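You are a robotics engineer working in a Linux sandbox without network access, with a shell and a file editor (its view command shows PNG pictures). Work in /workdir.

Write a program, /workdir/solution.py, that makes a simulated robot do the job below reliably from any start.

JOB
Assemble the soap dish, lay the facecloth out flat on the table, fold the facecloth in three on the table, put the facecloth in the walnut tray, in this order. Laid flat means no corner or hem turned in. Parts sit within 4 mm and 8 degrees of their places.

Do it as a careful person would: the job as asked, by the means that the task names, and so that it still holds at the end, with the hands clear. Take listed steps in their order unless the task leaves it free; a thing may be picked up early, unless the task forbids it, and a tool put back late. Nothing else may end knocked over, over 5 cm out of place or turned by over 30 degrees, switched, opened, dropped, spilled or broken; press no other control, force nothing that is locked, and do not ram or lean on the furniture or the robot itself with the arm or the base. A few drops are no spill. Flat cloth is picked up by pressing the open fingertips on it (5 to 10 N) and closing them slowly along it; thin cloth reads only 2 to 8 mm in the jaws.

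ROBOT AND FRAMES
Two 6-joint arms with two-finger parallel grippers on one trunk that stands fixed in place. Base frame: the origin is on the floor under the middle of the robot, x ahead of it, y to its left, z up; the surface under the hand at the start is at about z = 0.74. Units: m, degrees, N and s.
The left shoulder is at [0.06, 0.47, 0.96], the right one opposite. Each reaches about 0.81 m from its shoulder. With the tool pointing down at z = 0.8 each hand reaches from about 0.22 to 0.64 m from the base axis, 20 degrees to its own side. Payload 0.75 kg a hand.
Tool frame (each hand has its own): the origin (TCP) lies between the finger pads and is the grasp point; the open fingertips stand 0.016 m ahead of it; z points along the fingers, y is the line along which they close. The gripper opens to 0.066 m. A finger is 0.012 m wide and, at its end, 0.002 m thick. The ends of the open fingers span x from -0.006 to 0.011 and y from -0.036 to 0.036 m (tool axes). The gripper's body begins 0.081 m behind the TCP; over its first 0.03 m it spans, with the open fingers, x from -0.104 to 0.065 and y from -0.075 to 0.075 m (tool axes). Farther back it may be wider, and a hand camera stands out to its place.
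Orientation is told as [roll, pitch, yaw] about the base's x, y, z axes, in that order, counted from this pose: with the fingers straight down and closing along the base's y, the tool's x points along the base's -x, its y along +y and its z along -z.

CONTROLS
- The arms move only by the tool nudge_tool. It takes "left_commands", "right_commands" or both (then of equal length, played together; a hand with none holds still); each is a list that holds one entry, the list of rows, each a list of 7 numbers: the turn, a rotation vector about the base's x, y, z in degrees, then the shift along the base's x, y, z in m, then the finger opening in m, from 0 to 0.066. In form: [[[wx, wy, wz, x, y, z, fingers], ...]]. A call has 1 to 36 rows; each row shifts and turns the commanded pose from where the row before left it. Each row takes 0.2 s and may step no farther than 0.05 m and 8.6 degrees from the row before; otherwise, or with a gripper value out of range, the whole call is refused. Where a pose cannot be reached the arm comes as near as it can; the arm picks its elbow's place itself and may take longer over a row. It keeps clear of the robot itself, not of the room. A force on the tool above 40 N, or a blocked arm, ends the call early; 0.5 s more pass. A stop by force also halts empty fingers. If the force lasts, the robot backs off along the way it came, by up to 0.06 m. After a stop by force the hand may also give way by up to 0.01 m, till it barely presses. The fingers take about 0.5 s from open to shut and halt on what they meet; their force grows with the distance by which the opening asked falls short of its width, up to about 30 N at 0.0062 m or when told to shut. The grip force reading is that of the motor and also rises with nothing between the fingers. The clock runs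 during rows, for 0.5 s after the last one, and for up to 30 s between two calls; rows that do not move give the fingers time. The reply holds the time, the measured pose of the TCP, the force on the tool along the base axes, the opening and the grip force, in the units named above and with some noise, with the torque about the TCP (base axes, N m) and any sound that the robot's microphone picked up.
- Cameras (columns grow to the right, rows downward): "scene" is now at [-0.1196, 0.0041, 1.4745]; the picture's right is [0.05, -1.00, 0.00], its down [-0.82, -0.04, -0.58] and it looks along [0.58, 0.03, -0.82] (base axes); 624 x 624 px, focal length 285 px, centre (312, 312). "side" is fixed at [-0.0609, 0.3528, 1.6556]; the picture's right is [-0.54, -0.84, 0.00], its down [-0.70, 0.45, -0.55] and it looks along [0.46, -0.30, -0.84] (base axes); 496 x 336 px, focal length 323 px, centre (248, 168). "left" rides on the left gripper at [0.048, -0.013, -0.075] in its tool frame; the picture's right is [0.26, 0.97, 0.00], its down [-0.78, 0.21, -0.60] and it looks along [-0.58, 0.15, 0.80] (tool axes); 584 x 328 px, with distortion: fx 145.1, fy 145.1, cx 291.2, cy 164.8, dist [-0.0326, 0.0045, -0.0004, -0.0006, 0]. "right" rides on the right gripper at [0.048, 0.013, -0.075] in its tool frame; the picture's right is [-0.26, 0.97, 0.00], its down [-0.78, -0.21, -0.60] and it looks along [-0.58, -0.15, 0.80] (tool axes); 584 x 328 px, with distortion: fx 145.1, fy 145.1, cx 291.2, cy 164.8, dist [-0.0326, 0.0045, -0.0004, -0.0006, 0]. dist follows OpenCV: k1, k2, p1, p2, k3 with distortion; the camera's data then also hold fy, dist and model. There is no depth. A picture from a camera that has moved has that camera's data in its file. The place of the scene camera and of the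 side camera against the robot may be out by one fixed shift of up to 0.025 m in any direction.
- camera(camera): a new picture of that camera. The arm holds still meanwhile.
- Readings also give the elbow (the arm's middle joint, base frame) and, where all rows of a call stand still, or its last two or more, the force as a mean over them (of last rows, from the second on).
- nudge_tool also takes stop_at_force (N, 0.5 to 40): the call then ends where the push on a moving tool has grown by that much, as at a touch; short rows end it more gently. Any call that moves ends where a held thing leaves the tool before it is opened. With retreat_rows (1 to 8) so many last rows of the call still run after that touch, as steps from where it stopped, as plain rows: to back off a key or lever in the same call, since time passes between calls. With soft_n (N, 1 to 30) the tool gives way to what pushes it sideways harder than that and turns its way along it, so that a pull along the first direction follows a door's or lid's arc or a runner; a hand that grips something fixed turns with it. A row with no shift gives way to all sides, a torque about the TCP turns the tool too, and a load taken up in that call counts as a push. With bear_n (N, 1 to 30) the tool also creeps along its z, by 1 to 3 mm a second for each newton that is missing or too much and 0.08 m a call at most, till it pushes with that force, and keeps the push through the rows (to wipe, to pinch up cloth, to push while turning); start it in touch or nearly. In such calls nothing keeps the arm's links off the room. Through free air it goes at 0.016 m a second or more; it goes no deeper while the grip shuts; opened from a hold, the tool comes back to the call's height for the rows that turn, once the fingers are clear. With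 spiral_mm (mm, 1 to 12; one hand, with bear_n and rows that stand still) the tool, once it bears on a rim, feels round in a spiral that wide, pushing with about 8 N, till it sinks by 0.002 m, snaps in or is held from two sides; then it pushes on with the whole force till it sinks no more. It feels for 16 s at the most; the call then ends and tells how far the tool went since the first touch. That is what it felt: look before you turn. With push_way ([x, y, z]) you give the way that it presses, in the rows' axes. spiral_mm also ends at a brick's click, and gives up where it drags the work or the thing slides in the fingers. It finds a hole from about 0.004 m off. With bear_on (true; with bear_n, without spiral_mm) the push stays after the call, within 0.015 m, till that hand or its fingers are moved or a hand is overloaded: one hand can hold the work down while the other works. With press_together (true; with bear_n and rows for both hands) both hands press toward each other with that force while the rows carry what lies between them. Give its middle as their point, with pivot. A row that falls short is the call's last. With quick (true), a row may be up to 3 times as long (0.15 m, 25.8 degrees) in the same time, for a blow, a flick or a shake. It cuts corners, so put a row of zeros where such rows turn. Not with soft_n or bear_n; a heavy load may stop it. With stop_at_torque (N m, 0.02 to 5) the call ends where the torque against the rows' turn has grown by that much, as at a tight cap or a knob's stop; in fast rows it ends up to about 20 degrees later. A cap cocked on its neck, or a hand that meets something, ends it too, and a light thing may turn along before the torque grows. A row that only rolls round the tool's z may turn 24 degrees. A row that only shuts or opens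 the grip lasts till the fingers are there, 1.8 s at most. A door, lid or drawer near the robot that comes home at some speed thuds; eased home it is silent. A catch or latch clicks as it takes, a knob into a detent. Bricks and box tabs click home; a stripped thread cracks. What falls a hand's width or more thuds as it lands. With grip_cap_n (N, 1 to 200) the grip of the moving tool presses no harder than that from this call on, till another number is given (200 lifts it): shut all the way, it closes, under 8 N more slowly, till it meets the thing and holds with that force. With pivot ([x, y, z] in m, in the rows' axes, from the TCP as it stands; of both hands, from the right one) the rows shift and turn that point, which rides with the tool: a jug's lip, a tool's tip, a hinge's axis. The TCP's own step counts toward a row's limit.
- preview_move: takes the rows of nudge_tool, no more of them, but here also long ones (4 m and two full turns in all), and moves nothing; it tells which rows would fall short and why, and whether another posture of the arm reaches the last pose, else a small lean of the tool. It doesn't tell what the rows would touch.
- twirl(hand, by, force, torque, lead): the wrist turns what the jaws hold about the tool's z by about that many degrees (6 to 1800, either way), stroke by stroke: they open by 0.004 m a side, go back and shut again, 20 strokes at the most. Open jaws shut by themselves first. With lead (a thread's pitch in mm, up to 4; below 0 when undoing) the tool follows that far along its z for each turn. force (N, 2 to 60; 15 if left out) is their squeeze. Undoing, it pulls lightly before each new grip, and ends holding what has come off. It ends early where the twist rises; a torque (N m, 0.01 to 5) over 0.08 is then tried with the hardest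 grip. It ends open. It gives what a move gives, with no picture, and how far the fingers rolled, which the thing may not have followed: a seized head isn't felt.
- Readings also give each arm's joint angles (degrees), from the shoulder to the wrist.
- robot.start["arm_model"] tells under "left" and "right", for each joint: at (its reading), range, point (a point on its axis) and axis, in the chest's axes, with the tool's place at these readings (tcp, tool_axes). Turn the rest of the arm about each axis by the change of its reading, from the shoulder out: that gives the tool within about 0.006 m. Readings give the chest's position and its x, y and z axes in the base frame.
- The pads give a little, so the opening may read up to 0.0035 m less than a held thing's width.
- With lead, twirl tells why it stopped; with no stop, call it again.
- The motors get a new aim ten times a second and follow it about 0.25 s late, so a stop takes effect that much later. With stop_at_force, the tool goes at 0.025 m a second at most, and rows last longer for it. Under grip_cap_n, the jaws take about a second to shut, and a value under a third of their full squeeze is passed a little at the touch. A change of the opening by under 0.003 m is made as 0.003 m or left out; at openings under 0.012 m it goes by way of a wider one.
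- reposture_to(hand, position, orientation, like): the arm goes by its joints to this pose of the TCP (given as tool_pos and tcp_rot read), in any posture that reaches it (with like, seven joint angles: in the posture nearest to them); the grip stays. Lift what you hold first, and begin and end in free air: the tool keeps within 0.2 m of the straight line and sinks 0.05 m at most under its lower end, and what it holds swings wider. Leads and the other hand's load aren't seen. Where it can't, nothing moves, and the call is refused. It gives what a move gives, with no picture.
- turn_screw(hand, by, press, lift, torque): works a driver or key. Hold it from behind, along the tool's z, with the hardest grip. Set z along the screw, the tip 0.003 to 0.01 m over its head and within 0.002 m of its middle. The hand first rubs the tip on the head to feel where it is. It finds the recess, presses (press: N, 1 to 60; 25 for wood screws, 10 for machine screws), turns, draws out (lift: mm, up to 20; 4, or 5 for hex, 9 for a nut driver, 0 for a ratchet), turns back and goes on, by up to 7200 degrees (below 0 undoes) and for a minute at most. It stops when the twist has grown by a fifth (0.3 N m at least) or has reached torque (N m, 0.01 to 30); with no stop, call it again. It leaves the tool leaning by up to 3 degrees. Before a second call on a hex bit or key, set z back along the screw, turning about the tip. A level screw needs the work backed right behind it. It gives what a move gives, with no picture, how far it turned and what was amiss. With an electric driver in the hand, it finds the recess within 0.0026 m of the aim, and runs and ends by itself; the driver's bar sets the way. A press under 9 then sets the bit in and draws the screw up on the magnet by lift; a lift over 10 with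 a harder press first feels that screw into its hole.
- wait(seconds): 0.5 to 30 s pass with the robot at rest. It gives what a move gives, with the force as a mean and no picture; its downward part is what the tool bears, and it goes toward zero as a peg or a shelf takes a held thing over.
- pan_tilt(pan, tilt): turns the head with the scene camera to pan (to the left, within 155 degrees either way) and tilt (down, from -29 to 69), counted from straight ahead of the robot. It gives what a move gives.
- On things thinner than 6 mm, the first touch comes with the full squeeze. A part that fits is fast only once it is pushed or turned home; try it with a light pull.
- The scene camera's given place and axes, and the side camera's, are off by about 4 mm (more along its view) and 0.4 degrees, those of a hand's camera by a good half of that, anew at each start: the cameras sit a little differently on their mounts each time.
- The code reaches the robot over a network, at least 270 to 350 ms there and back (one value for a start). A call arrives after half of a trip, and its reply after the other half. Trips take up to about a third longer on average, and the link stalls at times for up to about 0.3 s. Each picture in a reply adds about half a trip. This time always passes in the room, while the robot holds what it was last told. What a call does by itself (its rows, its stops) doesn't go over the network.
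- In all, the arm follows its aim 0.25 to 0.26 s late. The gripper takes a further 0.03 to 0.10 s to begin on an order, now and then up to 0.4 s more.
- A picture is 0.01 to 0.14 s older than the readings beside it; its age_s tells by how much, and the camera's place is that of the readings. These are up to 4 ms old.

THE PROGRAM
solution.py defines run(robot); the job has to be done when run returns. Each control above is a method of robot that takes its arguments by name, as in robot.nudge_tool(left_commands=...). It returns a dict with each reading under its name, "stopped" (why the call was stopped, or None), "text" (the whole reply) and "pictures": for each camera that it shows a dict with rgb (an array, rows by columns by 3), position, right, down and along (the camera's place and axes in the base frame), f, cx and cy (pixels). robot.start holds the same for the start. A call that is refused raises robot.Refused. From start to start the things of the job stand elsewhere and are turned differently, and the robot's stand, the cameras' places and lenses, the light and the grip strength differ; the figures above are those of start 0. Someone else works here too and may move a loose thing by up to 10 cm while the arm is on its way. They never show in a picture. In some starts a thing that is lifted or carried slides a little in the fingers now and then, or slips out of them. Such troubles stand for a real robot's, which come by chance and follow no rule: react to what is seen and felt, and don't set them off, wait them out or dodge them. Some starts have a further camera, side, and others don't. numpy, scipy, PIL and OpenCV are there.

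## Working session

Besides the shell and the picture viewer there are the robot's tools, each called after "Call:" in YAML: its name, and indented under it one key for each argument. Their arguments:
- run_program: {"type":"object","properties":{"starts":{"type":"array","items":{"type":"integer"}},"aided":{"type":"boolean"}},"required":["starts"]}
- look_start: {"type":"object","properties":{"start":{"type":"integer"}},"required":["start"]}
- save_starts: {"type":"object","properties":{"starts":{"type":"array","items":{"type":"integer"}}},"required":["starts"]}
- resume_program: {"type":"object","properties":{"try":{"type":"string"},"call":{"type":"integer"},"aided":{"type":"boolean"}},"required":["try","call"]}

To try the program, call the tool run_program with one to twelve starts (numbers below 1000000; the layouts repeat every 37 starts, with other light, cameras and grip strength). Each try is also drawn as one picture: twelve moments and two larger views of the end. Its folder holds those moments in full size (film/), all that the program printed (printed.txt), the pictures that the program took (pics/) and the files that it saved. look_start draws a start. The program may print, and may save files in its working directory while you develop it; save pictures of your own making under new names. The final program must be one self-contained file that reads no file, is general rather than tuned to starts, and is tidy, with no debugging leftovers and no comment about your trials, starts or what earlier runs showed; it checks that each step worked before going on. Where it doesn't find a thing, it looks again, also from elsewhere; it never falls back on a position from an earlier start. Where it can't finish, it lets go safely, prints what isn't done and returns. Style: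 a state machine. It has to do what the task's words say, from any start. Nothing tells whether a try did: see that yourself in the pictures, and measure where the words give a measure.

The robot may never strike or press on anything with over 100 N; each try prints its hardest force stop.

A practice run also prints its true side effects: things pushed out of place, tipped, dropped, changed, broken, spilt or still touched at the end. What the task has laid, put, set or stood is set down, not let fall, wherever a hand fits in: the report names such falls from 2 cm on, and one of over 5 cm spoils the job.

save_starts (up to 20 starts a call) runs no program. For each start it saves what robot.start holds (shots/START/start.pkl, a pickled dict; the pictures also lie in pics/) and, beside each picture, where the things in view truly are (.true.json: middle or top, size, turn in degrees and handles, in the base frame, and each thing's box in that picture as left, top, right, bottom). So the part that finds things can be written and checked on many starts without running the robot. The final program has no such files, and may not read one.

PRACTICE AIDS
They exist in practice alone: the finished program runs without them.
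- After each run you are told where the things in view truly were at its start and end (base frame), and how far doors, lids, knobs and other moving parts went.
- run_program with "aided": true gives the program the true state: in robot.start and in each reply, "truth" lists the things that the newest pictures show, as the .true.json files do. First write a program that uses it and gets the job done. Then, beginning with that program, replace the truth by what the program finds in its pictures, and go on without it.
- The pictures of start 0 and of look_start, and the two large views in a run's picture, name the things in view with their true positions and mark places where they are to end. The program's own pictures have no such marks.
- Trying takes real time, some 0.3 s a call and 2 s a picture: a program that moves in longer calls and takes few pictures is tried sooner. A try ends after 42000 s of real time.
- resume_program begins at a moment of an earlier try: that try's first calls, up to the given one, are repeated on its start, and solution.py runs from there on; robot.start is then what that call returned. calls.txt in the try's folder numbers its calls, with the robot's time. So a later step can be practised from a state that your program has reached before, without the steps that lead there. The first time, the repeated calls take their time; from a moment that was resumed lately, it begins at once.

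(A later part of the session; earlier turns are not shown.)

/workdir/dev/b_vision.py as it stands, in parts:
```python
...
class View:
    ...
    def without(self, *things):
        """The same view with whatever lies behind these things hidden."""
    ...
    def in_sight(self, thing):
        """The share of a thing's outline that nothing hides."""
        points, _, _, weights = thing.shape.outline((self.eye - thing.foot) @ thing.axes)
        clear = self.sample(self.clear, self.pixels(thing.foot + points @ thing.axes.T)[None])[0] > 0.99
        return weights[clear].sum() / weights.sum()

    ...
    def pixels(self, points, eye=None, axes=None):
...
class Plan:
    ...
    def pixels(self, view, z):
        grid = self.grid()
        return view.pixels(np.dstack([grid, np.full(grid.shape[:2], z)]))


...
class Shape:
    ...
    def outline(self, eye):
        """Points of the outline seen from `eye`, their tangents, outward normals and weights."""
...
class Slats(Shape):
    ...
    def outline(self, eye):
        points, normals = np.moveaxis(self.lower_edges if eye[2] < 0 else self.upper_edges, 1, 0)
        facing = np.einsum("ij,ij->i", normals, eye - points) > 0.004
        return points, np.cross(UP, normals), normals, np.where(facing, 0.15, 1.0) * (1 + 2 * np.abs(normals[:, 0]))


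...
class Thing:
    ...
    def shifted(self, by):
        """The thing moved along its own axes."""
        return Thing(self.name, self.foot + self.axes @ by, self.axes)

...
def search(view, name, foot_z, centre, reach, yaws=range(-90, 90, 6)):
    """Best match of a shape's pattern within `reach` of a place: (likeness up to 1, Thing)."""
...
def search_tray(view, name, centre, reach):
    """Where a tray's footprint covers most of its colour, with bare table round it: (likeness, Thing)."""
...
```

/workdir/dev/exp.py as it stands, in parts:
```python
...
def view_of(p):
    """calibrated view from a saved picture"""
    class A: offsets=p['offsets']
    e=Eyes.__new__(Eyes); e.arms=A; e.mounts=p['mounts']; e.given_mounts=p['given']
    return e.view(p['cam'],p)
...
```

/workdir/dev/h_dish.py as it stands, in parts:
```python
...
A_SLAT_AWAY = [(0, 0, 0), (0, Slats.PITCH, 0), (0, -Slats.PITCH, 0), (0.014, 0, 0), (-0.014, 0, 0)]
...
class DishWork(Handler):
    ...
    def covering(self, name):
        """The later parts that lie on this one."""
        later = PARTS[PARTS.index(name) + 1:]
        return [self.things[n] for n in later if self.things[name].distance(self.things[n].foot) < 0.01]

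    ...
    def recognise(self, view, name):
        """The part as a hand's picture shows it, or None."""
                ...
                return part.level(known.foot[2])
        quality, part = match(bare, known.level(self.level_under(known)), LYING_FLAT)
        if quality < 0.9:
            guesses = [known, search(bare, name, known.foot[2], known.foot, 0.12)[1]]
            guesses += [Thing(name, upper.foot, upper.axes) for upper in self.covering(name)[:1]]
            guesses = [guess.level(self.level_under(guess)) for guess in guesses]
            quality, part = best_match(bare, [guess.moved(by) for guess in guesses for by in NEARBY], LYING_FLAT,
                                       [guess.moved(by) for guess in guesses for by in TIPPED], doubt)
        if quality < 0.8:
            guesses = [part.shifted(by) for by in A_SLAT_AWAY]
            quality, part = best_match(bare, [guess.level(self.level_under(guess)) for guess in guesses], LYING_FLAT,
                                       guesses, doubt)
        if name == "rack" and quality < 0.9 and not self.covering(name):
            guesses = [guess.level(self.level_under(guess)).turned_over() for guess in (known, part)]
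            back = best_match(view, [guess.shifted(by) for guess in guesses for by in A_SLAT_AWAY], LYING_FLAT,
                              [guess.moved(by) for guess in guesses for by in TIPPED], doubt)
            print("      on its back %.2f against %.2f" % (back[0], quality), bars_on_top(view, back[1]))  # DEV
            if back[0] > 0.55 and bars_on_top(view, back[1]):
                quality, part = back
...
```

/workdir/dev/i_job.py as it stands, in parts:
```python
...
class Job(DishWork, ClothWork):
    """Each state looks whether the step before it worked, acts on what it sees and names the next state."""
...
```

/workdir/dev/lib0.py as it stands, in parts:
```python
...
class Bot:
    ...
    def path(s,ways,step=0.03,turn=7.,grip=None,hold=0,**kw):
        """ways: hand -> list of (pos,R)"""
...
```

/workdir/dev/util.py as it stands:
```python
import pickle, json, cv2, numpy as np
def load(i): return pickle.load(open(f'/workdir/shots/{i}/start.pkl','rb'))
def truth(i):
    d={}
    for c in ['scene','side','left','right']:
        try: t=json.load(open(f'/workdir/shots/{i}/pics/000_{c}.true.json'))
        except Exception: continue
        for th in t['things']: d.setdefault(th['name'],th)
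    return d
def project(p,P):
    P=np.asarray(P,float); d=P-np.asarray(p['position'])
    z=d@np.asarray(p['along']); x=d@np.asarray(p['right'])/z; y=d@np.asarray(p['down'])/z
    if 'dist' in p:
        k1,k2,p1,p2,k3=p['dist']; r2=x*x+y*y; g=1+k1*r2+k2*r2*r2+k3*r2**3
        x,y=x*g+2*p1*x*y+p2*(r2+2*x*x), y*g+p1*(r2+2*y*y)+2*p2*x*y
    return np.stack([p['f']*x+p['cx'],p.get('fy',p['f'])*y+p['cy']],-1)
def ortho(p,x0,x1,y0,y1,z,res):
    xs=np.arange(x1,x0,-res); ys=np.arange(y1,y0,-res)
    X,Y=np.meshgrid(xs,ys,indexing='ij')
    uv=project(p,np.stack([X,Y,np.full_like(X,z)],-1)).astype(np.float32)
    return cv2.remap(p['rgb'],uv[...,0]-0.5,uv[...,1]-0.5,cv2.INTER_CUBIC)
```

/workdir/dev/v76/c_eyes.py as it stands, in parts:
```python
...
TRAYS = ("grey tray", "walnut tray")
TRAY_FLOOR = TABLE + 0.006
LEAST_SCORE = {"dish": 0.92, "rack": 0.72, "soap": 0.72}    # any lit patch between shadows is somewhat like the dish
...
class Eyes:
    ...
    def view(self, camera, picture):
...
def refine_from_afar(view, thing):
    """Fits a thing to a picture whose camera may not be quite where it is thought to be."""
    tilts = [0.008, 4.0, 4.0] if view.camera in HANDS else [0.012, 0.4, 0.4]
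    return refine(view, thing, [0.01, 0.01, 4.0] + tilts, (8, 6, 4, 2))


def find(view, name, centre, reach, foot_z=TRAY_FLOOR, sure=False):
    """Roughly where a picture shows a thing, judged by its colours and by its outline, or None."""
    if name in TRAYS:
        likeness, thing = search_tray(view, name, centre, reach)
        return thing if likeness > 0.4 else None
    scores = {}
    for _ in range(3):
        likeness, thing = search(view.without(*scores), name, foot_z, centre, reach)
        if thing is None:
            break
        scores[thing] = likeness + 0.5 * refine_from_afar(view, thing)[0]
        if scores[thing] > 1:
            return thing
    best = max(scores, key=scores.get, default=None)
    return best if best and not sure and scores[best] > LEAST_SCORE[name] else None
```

Call:
run_program:
  starts: [5,18,2,3,11,1]
  aided: true

```text
start 5: the program ran to its end; ended at 105 s after 56 calls; force stops 0; side effects: none; picture: runs/083_start5/film.png
truly, at the start (base frame, m): china soap dish middle [0.304, 0.111, 0.755], turned 2.0 degrees; bamboo soap rack middle [0.3, 0.211, 0.756], turned 2.0 degrees; pink rose soap middle [0.297, 0.299, 0.758], turned 2.0 degrees; facecloth middle [0.521, 0.145, 0.757], its own corners [[0.62, 0.116, 0.771], [0.537, 0.179, 0.742], [0.547, 0.207, 0.762], [0.458, 0.026, 0.743]], 34% lying open; table top [0.588, -0.229, 0.74], turned 90.0 degrees; walnut tray top [0.384, -0.415, 0.746], turned 85.0 degrees; grey soap tray middle [0.3, 0.199, 0.746], turned -88.0 degrees; walnut tray middle [0.384, -0.415, 0.753], turned -95.0 degrees
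truly, at the end (base frame, m): china soap dish middle [0.304, 0.111, 0.755], turned 2.0 degrees; bamboo soap rack middle [0.353, 0.269, 0.762], turned -146.0 degrees; pink rose soap middle [0.297, 0.299, 0.758], turned 2.0 degrees; facecloth middle [0.521, 0.145, 0.757], its own corners [[0.62, 0.116, 0.771], [0.537, 0.179, 0.742], [0.547, 0.207, 0.762], [0.458, 0.026, 0.743]], 34% lying open; table top [0.588, -0.229, 0.74], turned 90.0 degrees; walnut tray top [0.384, -0.415, 0.746], turned 85.0 degrees; grey soap tray middle [0.3, 0.199, 0.746], turned -88.0 degrees; walnut tray middle [0.384, -0.415, 0.753], turned -95.0 degrees
   after dish [0.304, 0.111, 0.755] y2.0 t0 | rack [0.309, 0.211, 0.756] y2.0 t0 | soap [0.297, 0.299, 0.758] y2.0 t0 |
 TURN SWING40 False None
   mess ('soap', 0, -0.056, 0, 0.002) dish [0.304, 0.111, 0.755] y2.0 t0 | rack [0.353, 0.269, 0.762] y-146.0 t18 | soap [0.297, 0.299, 0.758] y2.0 t0 |
spoilt at call 40
assemble p10 c56 
   explore dish [0.304, 0.111, 0.755] y2.0 t0 | rack [0.353, 0.269, 0.762] y-146.0 t18 | soap [0.297, 0.299, 0.758] y2.0 t0 |

start 18: the program ran to its end; ended at 194 s after 106 calls; force stops 0; side effects: none; picture: runs/083_start18/film.png
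truly, at the start (base frame, m): china soap dish middle [0.264, 0.059, 0.755], turned 7.0 degrees; bamboo soap rack middle [0.252, 0.158, 0.756], turned 7.0 degrees; pink rose soap middle [0.241, 0.246, 0.758], turned 7.0 degrees; facecloth middle [0.494, 0.168, 0.757], its own corners [[0.607, 0.157, 0.744], [0.498, 0.213, 0.743], [0.438, 0.293, 0.772], [0.414, 0.03, 0.743]], 38% lying open; table top [0.538, -0.279, 0.74], turned 90.0 degrees; walnut tray top [0.396, -0.516, 0.746], turned 92.0 degrees; grey soap tray middle [0.253, 0.147, 0.746], turned -83.0 degrees
truly, at the end (base frame, m): china soap dish middle [0.265, 0.055, 0.755], turned 7.0 degrees; bamboo soap rack middle [0.263, 0.054, 0.762], turned 7.0 degrees; pink rose soap middle [0.239, 0.248, 0.758], turned 9.0 degrees; facecloth middle [0.493, 0.168, 0.757], its own corners [[0.607, 0.157, 0.744], [0.498, 0.213, 0.743], [0.438, 0.293, 0.772], [0.414, 0.03, 0.743]], 38% lying open; table top [0.538, -0.279, 0.74], turned 90.0 degrees; walnut tray top [0.396, -0.516, 0.746], turned 92.0 degrees; grey soap tray middle [0.253, 0.146, 0.746], turned -83.0 degrees; walnut tray middle [0.396, -0.516, 0.753], turned -88.0 degrees
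   after dish [0.264, 0.059, 0.755] y7.0 t0 | rack [0.258, 0.162, 0.756] y38.0 t180 | soap [0.239, 0.248, 0.758] y9.0 t0 |
 TURN SWING39 True None
   mess ('rack', 0, 0, 0, 0.002) dish [0.264, 0.059, 0.755] y7.0 t0 | rack [0.256, 0.163, 0.756] y7.0 t180 | soap [0.239, 0.248, 0.758] y9.0 t0 |
spoilt at call 45
   after dish [0.264, 0.059, 0.755] y7.0 t0 | rack [0.27, -0.07, 0.75] y39.0 t0 | soap [0.239, 0.248, 0.758] y9.0 t0 |
assemble p11 c68  TURN SWING39 True None
assemble p16 c100  put rack
   rack is in dish [0.265, 0.055, 0.755] y7.0 t0 | rack [0.263, 0.054, 0.762] y7.0 t0 | soap [0.239, 0.248, 0.758] y9.0 t0 |

start 2: the program ran to its end; ended at 219 s after 128 calls; force stops 0; side effects: none; picture: runs/083_start2/film.png
truly, at the start (base frame, m): china soap dish middle [0.286, 0.238, 0.755], turned 2.0 degrees; bamboo soap rack middle [0.3, 0.353, 0.756], turned -173.0 degrees; pink rose soap middle [0.28, 0.426, 0.758], turned 2.0 degrees; facecloth middle [0.541, 0.34, 0.758], its own corners [[0.65, 0.362, 0.763], [0.539, 0.389, 0.743], [0.528, 0.413, 0.768], [0.479, 0.19, 0.743]], 36% lying open; table top [0.588, -0.129, 0.74], turned 90.0 degrees; walnut tray top [0.387, -0.327, 0.746], turned 83.0 degrees; grey soap tray middle [0.283, 0.326, 0.746], turned -88.0 degrees; walnut tray middle [0.387, -0.327, 0.753], turned -97.0 degrees
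truly, at the end (base frame, m): china soap dish middle [0.286, 0.238, 0.755], turned 1.0 degrees; bamboo soap rack middle [0.285, 0.237, 0.762], turned -179.0 degrees; pink rose soap middle [0.277, 0.429, 0.758], turned 3.0 degrees; facecloth middle [0.541, 0.34, 0.758], its own corners [[0.65, 0.362, 0.763], [0.539, 0.389, 0.743], [0.526, 0.414, 0.768], [0.479, 0.19, 0.743]], 36% lying open; table top [0.588, -0.129, 0.74], turned 90.0 degrees; walnut tray top [0.387, -0.327, 0.746], turned 83.0 degrees; grey soap tray middle [0.283, 0.325, 0.746], turned -88.0 degrees
   after dish [0.286, 0.238, 0.755] y2.0 t0 | rack [0.285, 0.34, 0.756] y-143.0 t180 | soap [0.278, 0.428, 0.758] y2.0 t0 |
 TURN SWING39 True None
   mess ('dish', 0, 0, 0, 0.008) dish [0.286, 0.238, 0.755] y2.0 t0 | rack [0.285, 0.239, 0.762] y-178.0 t180 | soap [0.278, 0.428, 0.758] y2.0 t0 |
spoilt at call 45
   after dish [0.286, 0.24, 0.755] y1.0 t0 | rack [0.282, 0.338, 0.756] y-179.0 t180 | soap [0.278, 0.428, 0.758] y2.0 t0 |
assemble p11 c70  TURN
   after dish [0.285, 0.24, 0.755] y1.0 t0 | rack [0.283, 0.339, 0.756] y-143.0 t0 | soap [0.277, 0.43, 0.758] y3.0 t0 |
assemble p18 c90  TURN SWING39 True None
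assemble p22 c122  put rack
   rack is in dish [0.286, 0.238, 0.755] y1.0 t0 | rack [0.285, 0.237, 0.762] y-179.0 t0 | soap [0.277, 0.429, 0.758] y3.0 t0 |

start 3: the program ran to its end; ended at 192 s after 103 calls; force stops 0; side effects: none; picture: runs/083_start3/film.png
truly, at the start (base frame, m): china soap dish middle [0.289, 0.099, 0.755], turned 3.0 degrees; bamboo soap rack middle [0.283, 0.199, 0.756], turned 3.0 degrees; pink rose soap middle [0.278, 0.287, 0.758], turned 3.0 degrees; facecloth middle [0.533, 0.24, 0.757], its own corners [[0.652, 0.215, 0.747], [0.547, 0.288, 0.743], [0.497, 0.37, 0.764], [0.451, 0.122, 0.743]], 38% lying open; table top [0.588, -0.229, 0.74], turned 90.0 degrees; walnut tray top [0.397, -0.441, 0.746], turned 69.0 degrees; grey soap tray middle [0.284, 0.187, 0.746], turned -87.0 degrees
truly, at the end (base frame, m): china soap dish middle [0.289, 0.096, 0.755], turned 3.0 degrees; bamboo soap rack middle [0.288, 0.096, 0.762], turned 4.0 degrees; pink rose soap middle [0.275, 0.29, 0.758], turned 4.0 degrees; facecloth middle [0.533, 0.24, 0.757], its own corners [[0.652, 0.215, 0.747], [0.547, 0.288, 0.743], [0.497, 0.37, 0.764], [0.451, 0.122, 0.743]], 38% lying open; table top [0.588, -0.229, 0.74], turned 90.0 degrees; walnut tray top [0.397, -0.441, 0.746], turned 69.0 degrees; grey soap tray middle [0.284, 0.187, 0.746], turned -87.0 degrees; walnut tray middle [0.397, -0.441, 0.753], turned -111.0 degrees
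   after dish [0.289, 0.099, 0.755] y3.0 t0 | rack [0.285, 0.2, 0.756] y37.0 t180 | soap [0.275, 0.29, 0.758] y4.0 t0 |
 TURN SWING39 True None
   mess ('dish', 0, 0.008, 3, 0.02) dish [0.289, 0.099, 0.755] y3.0 t0 | rack [0.29, 0.106, 0.774] y6.0 t180 | soap [0.275, 0.29, 0.758] y4.0 t0 |
spoilt at call 45
   after dish [0.289, 0.099, 0.755] y3.0 t0 | rack [0.285, 0.201, 0.756] y36.0 t0 | soap [0.275, 0.29, 0.758] y4.0 t0 |
assemble p11 c65  TURN SWING39 True None
assemble p15 c97  put rack
   rack is in dish [0.289, 0.096, 0.755] y3.0 t0 | rack [0.288, 0.096, 0.762] y4.0 t0 | soap [0.275, 0.29, 0.758] y4.0 t0 |

start 11: the program ran to its end; ended at 187 s after 103 calls; force stops 0; side effects: none; picture: runs/083_start11/film.png
truly, at the start (base frame, m): china soap dish middle [0.293, 0.243, 0.755], turned 2.0 degrees; bamboo soap rack middle [0.333, 0.325, 0.754], turned -2.0 degrees; pink rose soap middle [0.285, 0.431, 0.758], turned 2.0 degrees; facecloth middle [0.588, 0.295, 0.757], its own corners [[0.707, 0.278, 0.743], [0.597, 0.341, 0.743], [0.595, 0.371, 0.762], [0.503, 0.163, 0.743]], 36% lying open; table top [0.588, -0.128, 0.74], turned 90.0 degrees; walnut tray top [0.435, -0.373, 0.746], turned 83.0 degrees; grey soap tray middle [0.289, 0.331, 0.746], turned -88.0 degrees; walnut tray middle [0.435, -0.373, 0.753], turned -97.0 degrees
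truly, at the end (base frame, m): china soap dish middle [0.293, 0.239, 0.755], turned 2.0 degrees; bamboo soap rack middle [0.292, 0.239, 0.762], turned 3.0 degrees; pink rose soap middle [0.282, 0.435, 0.758], turned 3.0 degrees; facecloth middle [0.587, 0.295, 0.757], its own corners [[0.707, 0.278, 0.743], [0.597, 0.341, 0.743], [0.58, 0.39, 0.767], [0.503, 0.163, 0.743]], 37% lying open; table top [0.588, -0.128, 0.74], turned 90.0 degrees; walnut tray top [0.435, -0.373, 0.746], turned 83.0 degrees; grey soap tray middle [0.289, 0.331, 0.746], turned -88.0 degrees
   after dish [0.293, 0.243, 0.755] y2.0 t0 | rack [0.298, 0.35, 0.756] y37.0 t180 | soap [0.283, 0.435, 0.758] y2.0 t0 |
 TURN SWING40 True None
   mess ('dish', 0.01, 0.03, 25, 0.02) dish [0.293, 0.243, 0.755] y2.0 t0 | rack [0.302, 0.273, 0.774] y28.0 t180 | soap [0.283, 0.435, 0.758] y2.0 t0 |
spoilt at call 45
   after dish [0.293, 0.243, 0.755] y2.0 t0 | rack [0.29, 0.344, 0.756] y37.0 t0 | soap [0.282, 0.435, 0.758] y3.0 t0 |
assemble p11 c65  TURN SWING39 True None
assemble p15 c97  put rack
   rack is in dish [0.293, 0.239, 0.755] y2.0 t0 | rack [0.292, 0.239, 0.762] y3.0 t0 | soap [0.282, 0.435, 0.758] y3.0 t0 |

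start 1: the program ran to its end; ended at 199 s after 106 calls; force stops 0; side effects: none; picture: runs/083_start1/film.png
truly, at the start (base frame, m): china soap dish middle [0.271, 0.165, 0.755], turned 0.0 degrees; bamboo soap rack middle [0.271, 0.265, 0.756], turned 0.0 degrees; pink rose soap middle [0.27, 0.353, 0.758], turned 0.0 degrees; facecloth middle [0.524, 0.217, 0.757], its own corners [[0.64, 0.216, 0.746], [0.529, 0.264, 0.743], [0.527, 0.277, 0.759], [0.442, 0.08, 0.743]], 35% lying open; table top [0.588, -0.178, 0.74], turned 90.0 degrees; walnut tray top [0.386, -0.408, 0.746], turned 92.0 degrees; grey soap tray middle [0.271, 0.253, 0.746], turned -90.0 degrees
truly, at the end (base frame, m): china soap dish middle [0.271, 0.162, 0.755], turned 1.0 degrees; bamboo soap rack middle [0.27, 0.161, 0.762], turned 1.0 degrees; pink rose soap middle [0.266, 0.358, 0.758], turned 2.0 degrees; facecloth middle [0.523, 0.217, 0.757], its own corners [[0.64, 0.216, 0.746], [0.529, 0.264, 0.743], [0.525, 0.278, 0.761], [0.442, 0.08, 0.743]], 36% lying open; table top [0.588, -0.178, 0.74], turned 90.0 degrees; walnut tray top [0.386, -0.408, 0.746], turned 92.0 degrees; grey soap tray middle [0.271, 0.253, 0.746], turned -90.0 degrees; walnut tray middle [0.386, -0.408, 0.753], turned -88.0 degrees
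   after dish [0.271, 0.165, 0.755] y0.0 t0 | rack [0.274, 0.265, 0.756] y38.0 t180 | soap [0.268, 0.356, 0.758] y1.0 t0 |
 TURN SWING39 True None
   mess ('rack', 0, 0.015, 8, 0.002) dish [0.271, 0.165, 0.755] y0.0 t0 | rack [0.272, 0.281, 0.756] y8.0 t180 | soap [0.268, 0.356, 0.758] y1.0 t0 |
spoilt at call 45
   after dish [0.271, 0.165, 0.755] y0.0 t0 | rack [0.27, 0.266, 0.756] y39.0 t0 | soap [0.266, 0.358, 0.758] y2.0 t0 |
assemble p11 c68  TURN SWING39 True None
assemble p16 c100  put rack
   rack is in dish [0.271, 0.162, 0.755] y1.0 t0 | rack [0.27, 0.161, 0.762] y1.0 t0 | soap [0.266, 0.358, 0.758] y2.0 t0 |
```

```bash
cd /workdir && cat runs/083_start5/log.txt | cut -c1-200; python3 dev/sheet.py 083_start5 '0*' 4
```

```text
      dish [306.  109.4 745.7] yaw 2.3 tilt 0.0 quality 1.00
      rack [302.4 209.5 746.1] yaw 2.3 tilt 0.0 quality 0.99
      rack [301.3 209.4 746.1] yaw 2.3 tilt 0.1 quality 1.00
      off [ 0.7 -0.4 -1.2]
      lean 40.1 room 0.009 [0.302 0.207 0.746]
   after dish [0.304, 0.111, 0.755] y2.0 t0 | rack [0.309, 0.211, 0.756] y2.0 t0 | soap [0.297, 0.299, 0.758] y2.0 t0 |
 TURN SWING40 False None
      rack [310.7 209.6 745.6] yaw 2.1 tilt 0.1 quality 0.95
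      rack [311.8 209.6 746. ] yaw 2.4 tilt 0.1 quality 1.00
      off [ 1.4 -1.1  1.3]
      off [ 0.9 -0.8 -0.5] held [46.1  0.8 25.9] tilt 0.2 q 0.96
      off [-0.1 -2.5 -1.9] held [44.9  0.2 28.3] tilt 1.8 q 0.81
      off [27.8 25.6 17.1] held [44.   0.2 27.6] tilt 30.6 q 0.89
   mess ('soap', 0, -0.056, 0, 0.002) dish [0.304, 0.111, 0.755] y2.0 t0 | rack [0.353, 0.269, 0.762] y-146.0 t18 | soap [0.297, 0.299, 0.758] y2.0 t0 |
spoilt at call 40
== assemble pic 10 call 40 t 68.3
      dish [306.1 109.8 745.7] yaw 2.4 tilt 0.0 quality 1.00
      on its back 0.28 against 0.21 False
      rack [192.9 324.6 740.1] yaw -88.8 tilt 0.0 quality 0.21
      looked for rack left None
      on its back 0.29 against 0.23 False
      rack [193.6 331.1 740.1] yaw -88.9 tilt 0.0 quality 0.23
      looked for rack scene None
      on its back 0.28 against 0.23 False
      rack [192.  325.5 739.9] yaw -88.5 tilt 0.0 quality 0.23
assemble p10 c56 
   explore dish [0.304, 0.111, 0.755] y2.0 t0 | rack [0.353, 0.269, 0.762] y-146.0 t18 | soap [0.297, 0.299, 0.758] y2.0 t0 |
['/workdir/runs/083_start5'] 16
```

View /workdir/view/s.png

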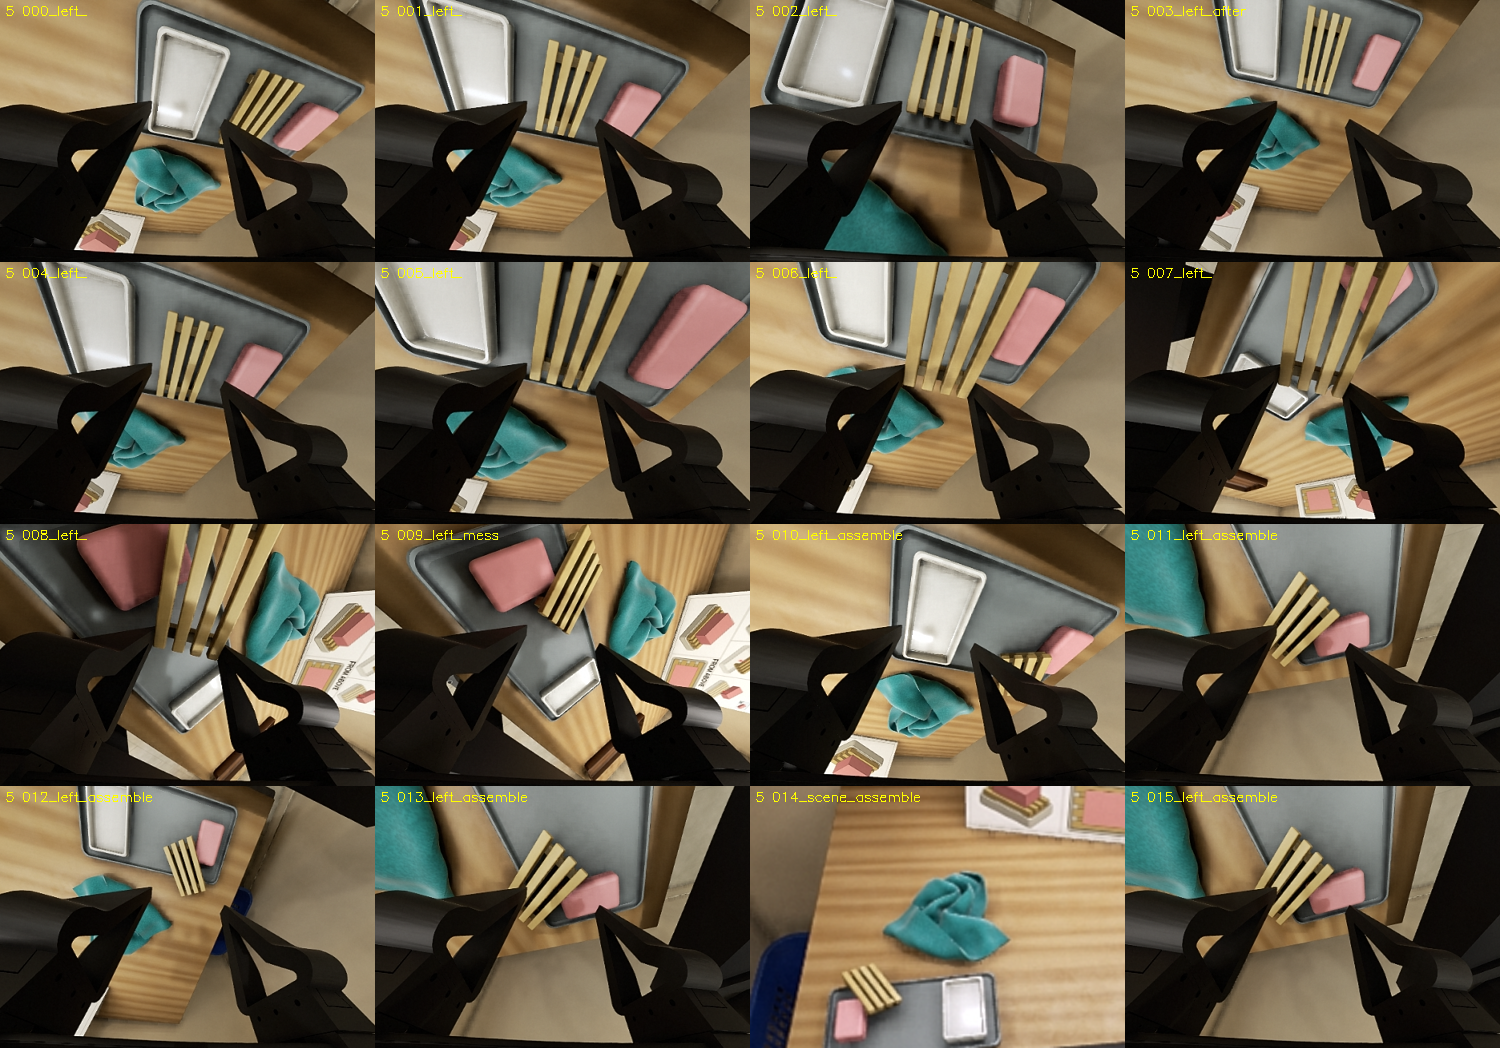

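```bash
cd /workdir && sed -n 300,425p dev/b_vision.py; cat > dev/t_miss.py <<'E'
import sys,glob; sys.path.insert(0,'/workdir/dev')
from exp import *
for f in sorted(glob.glob('runs/083_start5/p01[1-5]*.pkl')):
    p=pickle.load(open(f,'rb')); v=view_of(p); k=p['things']['rack']
    print(f[-24:],k.foot,k.yaw)
    hid=[]
    for _ in range(3):
        l,t=search(v.without(*hid),'rack',TRAY_FLOOR,k.foot,0.2)
        if t is None: break
        s,t2,_=refine_from_afar(v,t); print('    %.2f %.2f'%(l,s),t.foot,t.yaw,t2.foot,t2.tilt); hid.append(t)
E
python3 dev/t_miss.py
```

```text
        return np.linalg.norm(np.maximum(beyond, 0), axis=-1) + np.minimum(beyond.max(-1), 0) - self.shape.corner


def search(view, name, foot_z, centre, reach, yaws=range(-90, 90, 6)):
    """Best match of a shape's pattern within `reach` of a place: (likeness up to 1, Thing)."""
    shape = SHAPES[name]
    grain = 0.002 if shape.size[0] * shape.size[1] < 0.02 else 0.005
    half = np.round((shape.size[:2] / 2 + 5 * grain) / grain).astype(int)
    x, y = np.meshgrid(*[np.arange(-h, h + 1) * grain for h in half], indexing="ij")
    patterns = [shades(cv2.GaussianBlur(shape.pattern(x, y, g).astype(np.float32), (0, 0), 0.9)) for g in shape.grounds]
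    whole = Plan(centre, reach + np.linalg.norm(half) * grain, grain)
    pixels = whole.pixels(view, foot_z + 0.8 * shape.size[2])
    clear = view.sample(view.clear, pixels)[..., None]
    seen = view.sample(view.shades, pixels)
    filled = np.where((clear > 0.9) & (whole.grid()[..., :1] < FARTHEST), seen, shades(shape.grounds[0]))
    best = (-1.0, None)
    for yaw in yaws:
        plan = Plan(centre, whole.middle * grain, grain, yaw)
        spin = cv2.getRotationMatrix2D((whole.middle,) * 2, -yaw, 1.0)
        image = cv2.warpAffine(filled, spin, filled.shape[:2], borderMode=cv2.BORDER_REPLICATE)
        span = int(reach / grain)
        low = whole.middle - span - half
        image = image[low[0]:image.shape[0] - low[0], low[1]:image.shape[1] - low[1]]
        mean = cv2.blur(image, tuple(2 * half[::-1] + 1))
        spread = np.sqrt(np.maximum(cv2.blur(image * image, tuple(2 * half[::-1] + 1)) - mean * mean, 0).sum(2))
        spread = spread[half[0]:-half[0], half[1]:-half[1]]
        off_table = plan.beyond(low + half, spread.shape)
        for pattern in patterns:
            contrast = np.sqrt(pattern.var((0, 1)).sum())
            likeness = cv2.matchTemplate(image, pattern, cv2.TM_CCOEFF_NORMED)
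            likeness *= np.minimum(spread / (0.6 * contrast), 1)
            hue = (mean[half[0]:-half[0], half[1]:-half[1]] - pattern.mean((0, 1)))[..., 1:]
            likeness -= np.maximum(np.linalg.norm(hue, axis=2) - 0.35, 0) + off_table
            cell = np.unravel_index(np.argmax(likeness), likeness.shape)
            if likeness[cell] > best[0]:
                best = (float(likeness[cell]), Thing(name, at(plan.places(low + half + cell), foot_z), rot_z(yaw)))
    return best


def search_tray(view, name, centre, reach):
    """Where a tray's footprint covers most of its colour, with bare table round it: (likeness, Thing)."""
    size, grain = SHAPES[name].size, 0.005
    plan = Plan(centre, reach + 0.23, grain)
    pixels = plan.pixels(view, TABLE + 0.7 * size[2])
    light, red, yellow = np.moveaxis(view.sample(view.shades, pixels) - view.wood, -1, 0)
    if name == "walnut tray":
        tray, other = (light < -0.25) & (red > 0.08) & (red - yellow > 0.15), (light > -0.22) & (red > -0.7)
    else:
        tray, other = (yellow < -0.27) & (light > -0.75) & (red > -0.7), (yellow > -0.2) & (light > -1.0)
    seen = (view.sample(view.clear, pixels) > 0.9) & (plan.grid()[..., 0] < FARTHEST)
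    votes = (tray.astype(np.float32) - other) * seen
    best = (-1.0, None)
    for yaw in range(-90, 90, 3):
        outside = (np.abs(Plan((0, 0), 0.23, grain, -yaw).grid()) - size[:2] / 2).max(-1)
        inner, ring = outside < 0, (outside >= 0) & (outside < 0.025)
        pattern = np.float32(0.65 * inner / inner.sum() - 0.35 * ring / ring.sum())
        likeness = cv2.matchTemplate(votes, pattern, cv2.TM_CCORR)
        likeness -= plan.beyond(len(inner) // 2, likeness.shape)
        cell = np.array(np.unravel_index(np.argmax(likeness), likeness.shape))
        if likeness.max() > best[0]:
            best = (float(likeness.max()), Thing(name, at(plan.places(cell + len(inner) // 2), TABLE), rot_z(yaw)))
    return best


def find_edges(view, thing, span):
    """Where the picture has an edge within `span` pixels of each point of a thing's outline.

    Returns the points (in the thing's axes), the edges' pixels, their normals and their weights."""
    points, tangents, outward, weights = thing.shape.outline((view.eye - thing.foot) @ thing.axes)
    place = lambda p: view.pixels(thing.foot + p @ thing.axes.T)
    pixels = place(points)
    along = place(points + 0.001 * tangents) - pixels
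    normals = along[:, ::-1] * [1, -1] / np.maximum(np.linalg.norm(along, axis=1, keepdims=True), 1e-9)
    normals *= np.where(np.einsum("ij,ij->i", normals, place(points + 0.001 * outward) - pixels) < 0, -1, 1)[:, None]
    offsets = np.arange(-span - 1.5, span + 1.51, 0.5)
    lines = pixels[:, None] + offsets[:, None] * normals[:, None]
    side = normals[:, None, ::-1] * [1, -1]
    colours = 12 + sum(view.sample(view.rgb, lines + k * side) for k in (-1, 0, 1)) / 3
    profile = thing.shape.profile(colours, view.wood)
    fall = profile[:, :-4] - profile[:, 4:]
    offsets = offsets[2:-2]
    peak = 1 + np.argmax((fall * np.exp(-0.5 * (offsets / span) ** 2))[:, 1:-1], axis=1)
    rows = np.arange(len(peak))
    before, height, after = (fall[rows, peak + k] for k in (-1, 0, 1))
    shift = offsets[peak] + 0.25 * np.clip((after - before) / np.maximum(2 * height - before - after, 1e-6), -2, 2)
    clear = view.sample(view.clear, lines)[rows, peak + 2] * view.sample(view.clear, pixels[:, None])[:, 0] > 0.99
    weights = weights * np.clip(height / 0.15, 0, 1) * (height > 0.05)
    keep = clear & (weights > 0)
    return points[keep], (pixels + shift[:, None] * normals)[keep], normals[keep], weights[keep]


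def fit(model, spread, spans=(8, 5, 3, 2), known=None):
    """Fits numbers, each 0 give or take its `spread`, so that outlines meet the pictures' edges.

    model(numbers) gives a list of (view, eye, camera axes, thing); `known` edges of theirs are met first.
    Returns the numbers and, for each of that list, its edges and the share of its outline that met them."""
    spread = np.asarray(spread, float)
    numbers = np.zeros(len(spread))

    def misses(x):
        return [np.einsum("ij,ij->i", view.pixels(t.foot + points @ t.axes.T, eye, axes) - pixels, normals)
                for (view, eye, axes, t), (points, pixels, normals, _) in zip(model(x * spread), edges)]

    for span, edges in [(s, known) for s in (60, 20, 6) if known] + [(s, None) for s in spans]:
        edges = edges or [find_edges(view.posed(eye, axes), t, span) for view, eye, axes, t in model(numbers * spread)]
        weights = np.concatenate([e[3] for e in edges])
        now = np.concatenate(misses(numbers))
        slopes = np.stack([np.concatenate(misses(numbers + 1e-3 * e)) - now for e in np.eye(len(spread))], 1) / 1e-3
        change = np.zeros(len(spread))
        for scale in np.geomspace(span, span / 3, 6):
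            trust = 0.5 * weights / (1 + ((now + slopes @ change) / scale) ** 2) ** 2
            normal = slopes.T @ (slopes * trust[:, None]) + np.eye(len(spread))
            change = -np.linalg.solve(normal, slopes.T @ (trust * now) + numbers)
        numbers = numbers + change
    shares = [float(edge[3][np.abs(miss) < 1.0].sum() / t.shape.outline((eye - t.foot) @ t.axes)[3].sum())
              for (_, eye, _, t), miss, edge in zip(model(numbers * spread), misses(numbers), edges)]
    return numbers * spread, edges, shares


def refine(view, thing, spread=(0.006, 0.006, 5.0), spans=(6, 4, 2)):
    """Fits a thing to a picture: (share of its outline that was met, Thing, edges)."""
    by, edges, shares = fit(lambda x: [(view, view.eye, view.axes, thing.moved(x))], spread, spans)
    return shares[0], thing.moved(by), edges[0]
5/p011_left_assemble.pkl [0.326 0.267 0.746] 60.06520818467925
    0.44 0.17 [0.211 0.326 0.746] -78.0 [0.21  0.324 0.743] 4.4438055561239
    0.41 0.19 [0.438 0.376 0.746] 42.0 [0.431 0.373 0.738] 3.3129136804104067
    0.41 0.50 [0.356 0.271 0.746] 36.0 [0.355 0.269 0.751] 5.0777072865101704
5/p012_left_assemble.pkl [0.326 0.267 0.746] 60.06520818467925
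    0.44 0.17 [0.219 0.344 0.746] -72.0 [0.214 0.338 0.748] 2.774826548522352
    0.45 0.19 [0.253 0.422 0.746] -42.0 [0.253 0.423 0.746] 2.001251699424678
    0.44 0.22 [0.331 0.468 0.746] 12.0 [0.33  0.465 0.747] 0.7910893397582281
5/p013_left_assemble.pkl [0.326 0.267 0.746] 60.06520818467925
    0.45 0.13 [0.211 0.326 0.746] -78.0 [0.211 0.328 0.744] 3.796940510211709
    0.42 0.16 [0.434 0.372 0.746] 42.0 [0.421 0.371 0.737] 4.396708232512327
    0.41 0.43 [0.354 0.27  0.746] 36.0 [0.355 0.269 0.75 ] 6.047698081322807
/p014_scene_assemble.pkl [0.326 0.267 0.746] 60.06520818467925
    0.43 0.36 [0.262 0.363 0.746] 0.0 [0.264 0.361 0.747] 0.027048932331891592
    0.37 0.40 [0.38  0.363 0.746] 0.0 [0.376 0.363 0.741] 0.005668334667182258
    0.32 0.75 [0.355 0.265 0.746] 36.0 [0.358 0.266 0.743] 0.021549272412612373
5/p015_left_assemble.pkl [0.326 0.267 0.746] 60.06520818467925
    0.45 0.17 [0.211 0.328 0.746] -78.0 [0.211 0.329 0.745] 4.339939292278844
    0.43 0.13 [0.427 0.374 0.746] 42.0 [0.417 0.374 0.74 ] 1.2374894634811204
    0.39 0.14 [0.323 0.389 0.746] -84.0 [0.322 0.387 0.744] 0.9918914329167342
```

```bash
cd /workdir && python3 - <<'E'
p='dev/c_eyes.py'; s=open(p).read()
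old=s[s.index('def find(view, name'):]
new='''def candidates(view, name, foot_z, centre, reach):
    """Yields the three best matches of a shape's pattern that don't overlap: (likeness, Thing)."""
    earlier = []
    for _ in range(3):
        likeness, thing = search(view.without(*earlier), name, foot_z, centre, reach)
        if thing is None:
            return
        earlier.append(thing)
        yield likeness, thing


def find(view, name, centre, reach, foot_z=TRAY_FLOOR, sure=False):
    """Roughly where a picture shows a thing, judged by its colours and by its outline, or None."""
    if name in TRAYS:
        likeness, thing = search_tray(view, name, centre, reach)
        return thing if likeness > 0.4 else None
    scores = {}
    for likeness, thing in candidates(view, name, foot_z, centre, reach):
        scores[thing] = likeness + 0.5 * refine_from_afar(view, thing)[0]
        if scores[thing] > 1:
            return thing
    best = max(scores, key=scores.get, default=None)
    return best if best and not sure and scores[best] > LEAST_SCORE[name] else None
'''
s=s.replace(old,new); open(p,'w').write(s)
p='dev/h_dish.py'; s=open(p).read()
s=s.replace('''        if quality < 0.8:
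            guesses = [part.shifted(by) for by in A_SLAT_AWAY]
''','''        if name == "rack" and quality < 0.4:
            others = (refine_from_afar(bare, guess) for _, guess in candidates(bare, name, TRAY_FLOOR, known.foot, 0.12))
            part = max(others, key=lambda found: found[0], default=(0, part))[1]
        if quality < 0.8:
            guesses = [part.shifted(by) for by in A_SLAT_AWAY]
''')
open(p,'w').write(s)
E
cat > dev/t_miss.py <<'E'
import sys,glob,io,contextlib; sys.path.insert(0,'/workdir/dev')
from exp import *
from multiprocessing import Pool
def job_of(p):
    j=Job.__new__(Job); j.things=dict(p['things']); return j
for f in sorted(glob.glob('runs/083_start5/p01[135]*.pkl')):
    p=pickle.load(open(f,'rb')); v=view_of(p); j=job_of(p)
    t=time.time(); r=j.recognise(v,'rack'); print(f[-24:],r and r.foot,'%.1fs'%(time.time()-t))
def neg(f):
    p=pickle.load(open(f,'rb'))
    if p['cam']!='left' or p['reading']['left_grip_width']<0.064: return None
    v=view_of(p); j=job_of(p); r=j.things['rack']
    if r.on_its_back or j.covering('rack'): return None
    tr=p['truth'].get('bamboo soap rack')
    if tr is None or np.linalg.norm(np.array(tr['centre'][:2])-r.foot[:2])>0.012: return None
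    v=v.without(*[r.shifted(b) for b in [(0,0,0),(.008,.008,0),(-.008,-.008,0),(.008,-.008,0),(-.008,.008,0)]])
    o=io.StringIO()
    with contextlib.redirect_stdout(o): x=j.recognise(v,'rack')
    return float(o.getvalue().split()[-1]),f
fs=sorted(glob.glob('runs/08[1-3]_start*/p00[0-1]*.pkl'))
with Pool(4) as P: res=[r for r in P.map(neg,fs) if r]
print(len(res),sorted(res)[-6:])
E
nproc; python3 dev/t_miss.py
```

```text
2
      on its back 0.51 against 0.88 False
      rack [352.1 270.6 752.3] yaw 33.4 tilt 14.4 quality 0.88
5/p011_left_assemble.pkl [0.352 0.271 0.752] 2.0s
      on its back 0.17 against 0.18 False
      rack [339.9 390.  740.2] yaw 89.0 tilt 0.0 quality 0.18
5/p013_left_assemble.pkl None 2.0s
      on its back 0.24 against 0.23 False
      rack [206.7 332.  740.2] yaw -86.2 tilt 0.0 quality 0.23
5/p015_left_assemble.pkl None 2.0s
48 [(0.74, 'runs/081_start0/p000_left_.pkl'), (0.75, 'runs/081_start3/p001_left_.pkl'), (0.77, 'runs/083_start3/p001_left_.pkl'), (0.8, 'runs/081_start8/p001_left_.pkl'), (0.8, 'runs/082_start6/p000_left_.pkl'), (0.8, 'runs/082_start8/p001_left_.pkl')]
```

```bash
cd /workdir && cat > dev/t_miss.py <<'E'
import sys,glob,io,contextlib; sys.path.insert(0,'/workdir/dev')
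from exp import *
from multiprocessing import Pool
def job_of(p):
    j=Job.__new__(Job); j.things=dict(p['things']); return j
def neg(f):
    p=pickle.load(open(f,'rb'))
    if p['cam']!='left' or p['reading']['left_grip_width']<0.064: return None
    v=view_of(p); j=job_of(p); r=j.things['rack']
    if r.on_its_back or j.covering('rack'): return None
    tr=p['truth'].get('bamboo soap rack')
    if tr is None or np.linalg.norm(np.array(tr['centre'][:2])-r.foot[:2])>0.012: return None
    w=v.without(*[r.shifted(b) for b in [(0,0,0),(.008,.008,0),(-.008,-.008,0),(.008,-.008,0),(-.008,.008,0)]])
    m=np.uint8((w.clear<0.5)&(v.clear>0.5))
    p['rgb']=cv2.inpaint(np.ascontiguousarray(p['rgb']),m,5,cv2.INPAINT_TELEA); v=view_of(p)
    out=[]
    import h_dish
    c=h_dish.candidates
    for new in (0,1):
        h_dish.candidates=c if new else (lambda *a:[])
        o=io.StringIO()
        with contextlib.redirect_stdout(o): x=j.recognise(v,'rack')
        out.append(float(o.getvalue().split()[-1]))
    return out[1],out[0],f
fs=sorted(glob.glob('runs/08[1-3]_start*/p00[0-1]*.pkl'))
with Pool(2) as P: res=[r for r in P.map(neg,fs) if r]
print(len(res),*sorted(res)[-6:],sep='\n'); print(np.array([r[:2] for r in res]).mean(0),np.array([r[:2] for r in res]).max(0))
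E
python3 dev/t_miss.py
```

```text
48
(0.73, 0.18, 'runs/082_start5/p000_left_.pkl')
(0.73, 0.18, 'runs/083_start5/p000_left_.pkl')
(0.73, 0.81, 'runs/081_start8/p000_left_.pkl')
(0.73, 0.81, 'runs/082_start8/p000_left_.pkl')
(0.74, 0.39, 'runs/081_start0/p000_left_.pkl')
(0.8, 0.8, 'runs/082_start6/p000_left_.pkl')
[0.429 0.385] [0.8  0.81]
```

```bash
cd /workdir && cat > dev/t_miss2.py <<'E'
import sys,glob,io,contextlib; sys.path.insert(0,'/workdir/dev')
from exp import *
ims=[]
for f in ['runs/082_start5/p000_left_.pkl','runs/081_start8/p000_left_.pkl','runs/081_start0/p000_left_.pkl','runs/082_start6/p000_left_.pkl']:
    p=pickle.load(open(f,'rb')); v=view_of(p); j=Job.__new__(Job); j.things=dict(p['things']); r=j.things['rack']
    w=v.without(*[r.shifted(b) for b in [(0,0,0),(.008,.008,0),(-.008,-.008,0),(.008,-.008,0),(-.008,.008,0)]])
    m=np.uint8((w.clear<0.5)&(v.clear>0.5))
    p['rgb']=cv2.inpaint(np.ascontiguousarray(p['rgb']),m,5,cv2.INPAINT_TELEA); v=view_of(p)
    x=j.recognise(v,'rack'); print(v.in_sight(x))
    im=p['rgb'].copy()
    pts=x.shape.outline((v.eye-x.foot)@x.axes)[0]
    for q in v.pixels(x.foot+pts@x.axes.T): cv2.circle(im,tuple(int(a) for a in q),1,(255,0,0),-1)
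    ims.append(im)
cv2.imwrite('view/s.png',np.vstack([np.hstack(ims[:2]),np.hstack(ims[2:])])[...,::-1])
E
python3 dev/t_miss2.py
```

```text
      on its back 0.25 against 0.73 True
      rack [311.4 351.1 745.5] yaw 27.3 tilt 26.5 quality 0.73
0.8038752362948962
      on its back 0.22 against 0.73 True
      rack [286.7 405.  742.1] yaw 21.7 tilt 26.7 quality 0.73
0.8431001890359169
      on its back 0.22 against 0.74 True
      rack [293.9 459.  742. ] yaw 27.5 tilt 25.9 quality 0.74
0.9026465028355388
      on its back 0.38 against 0.80 True
      rack [332.6 341.9 748.3] yaw -36.9 tilt 25.9 quality 0.80
0.8525519848771267
```

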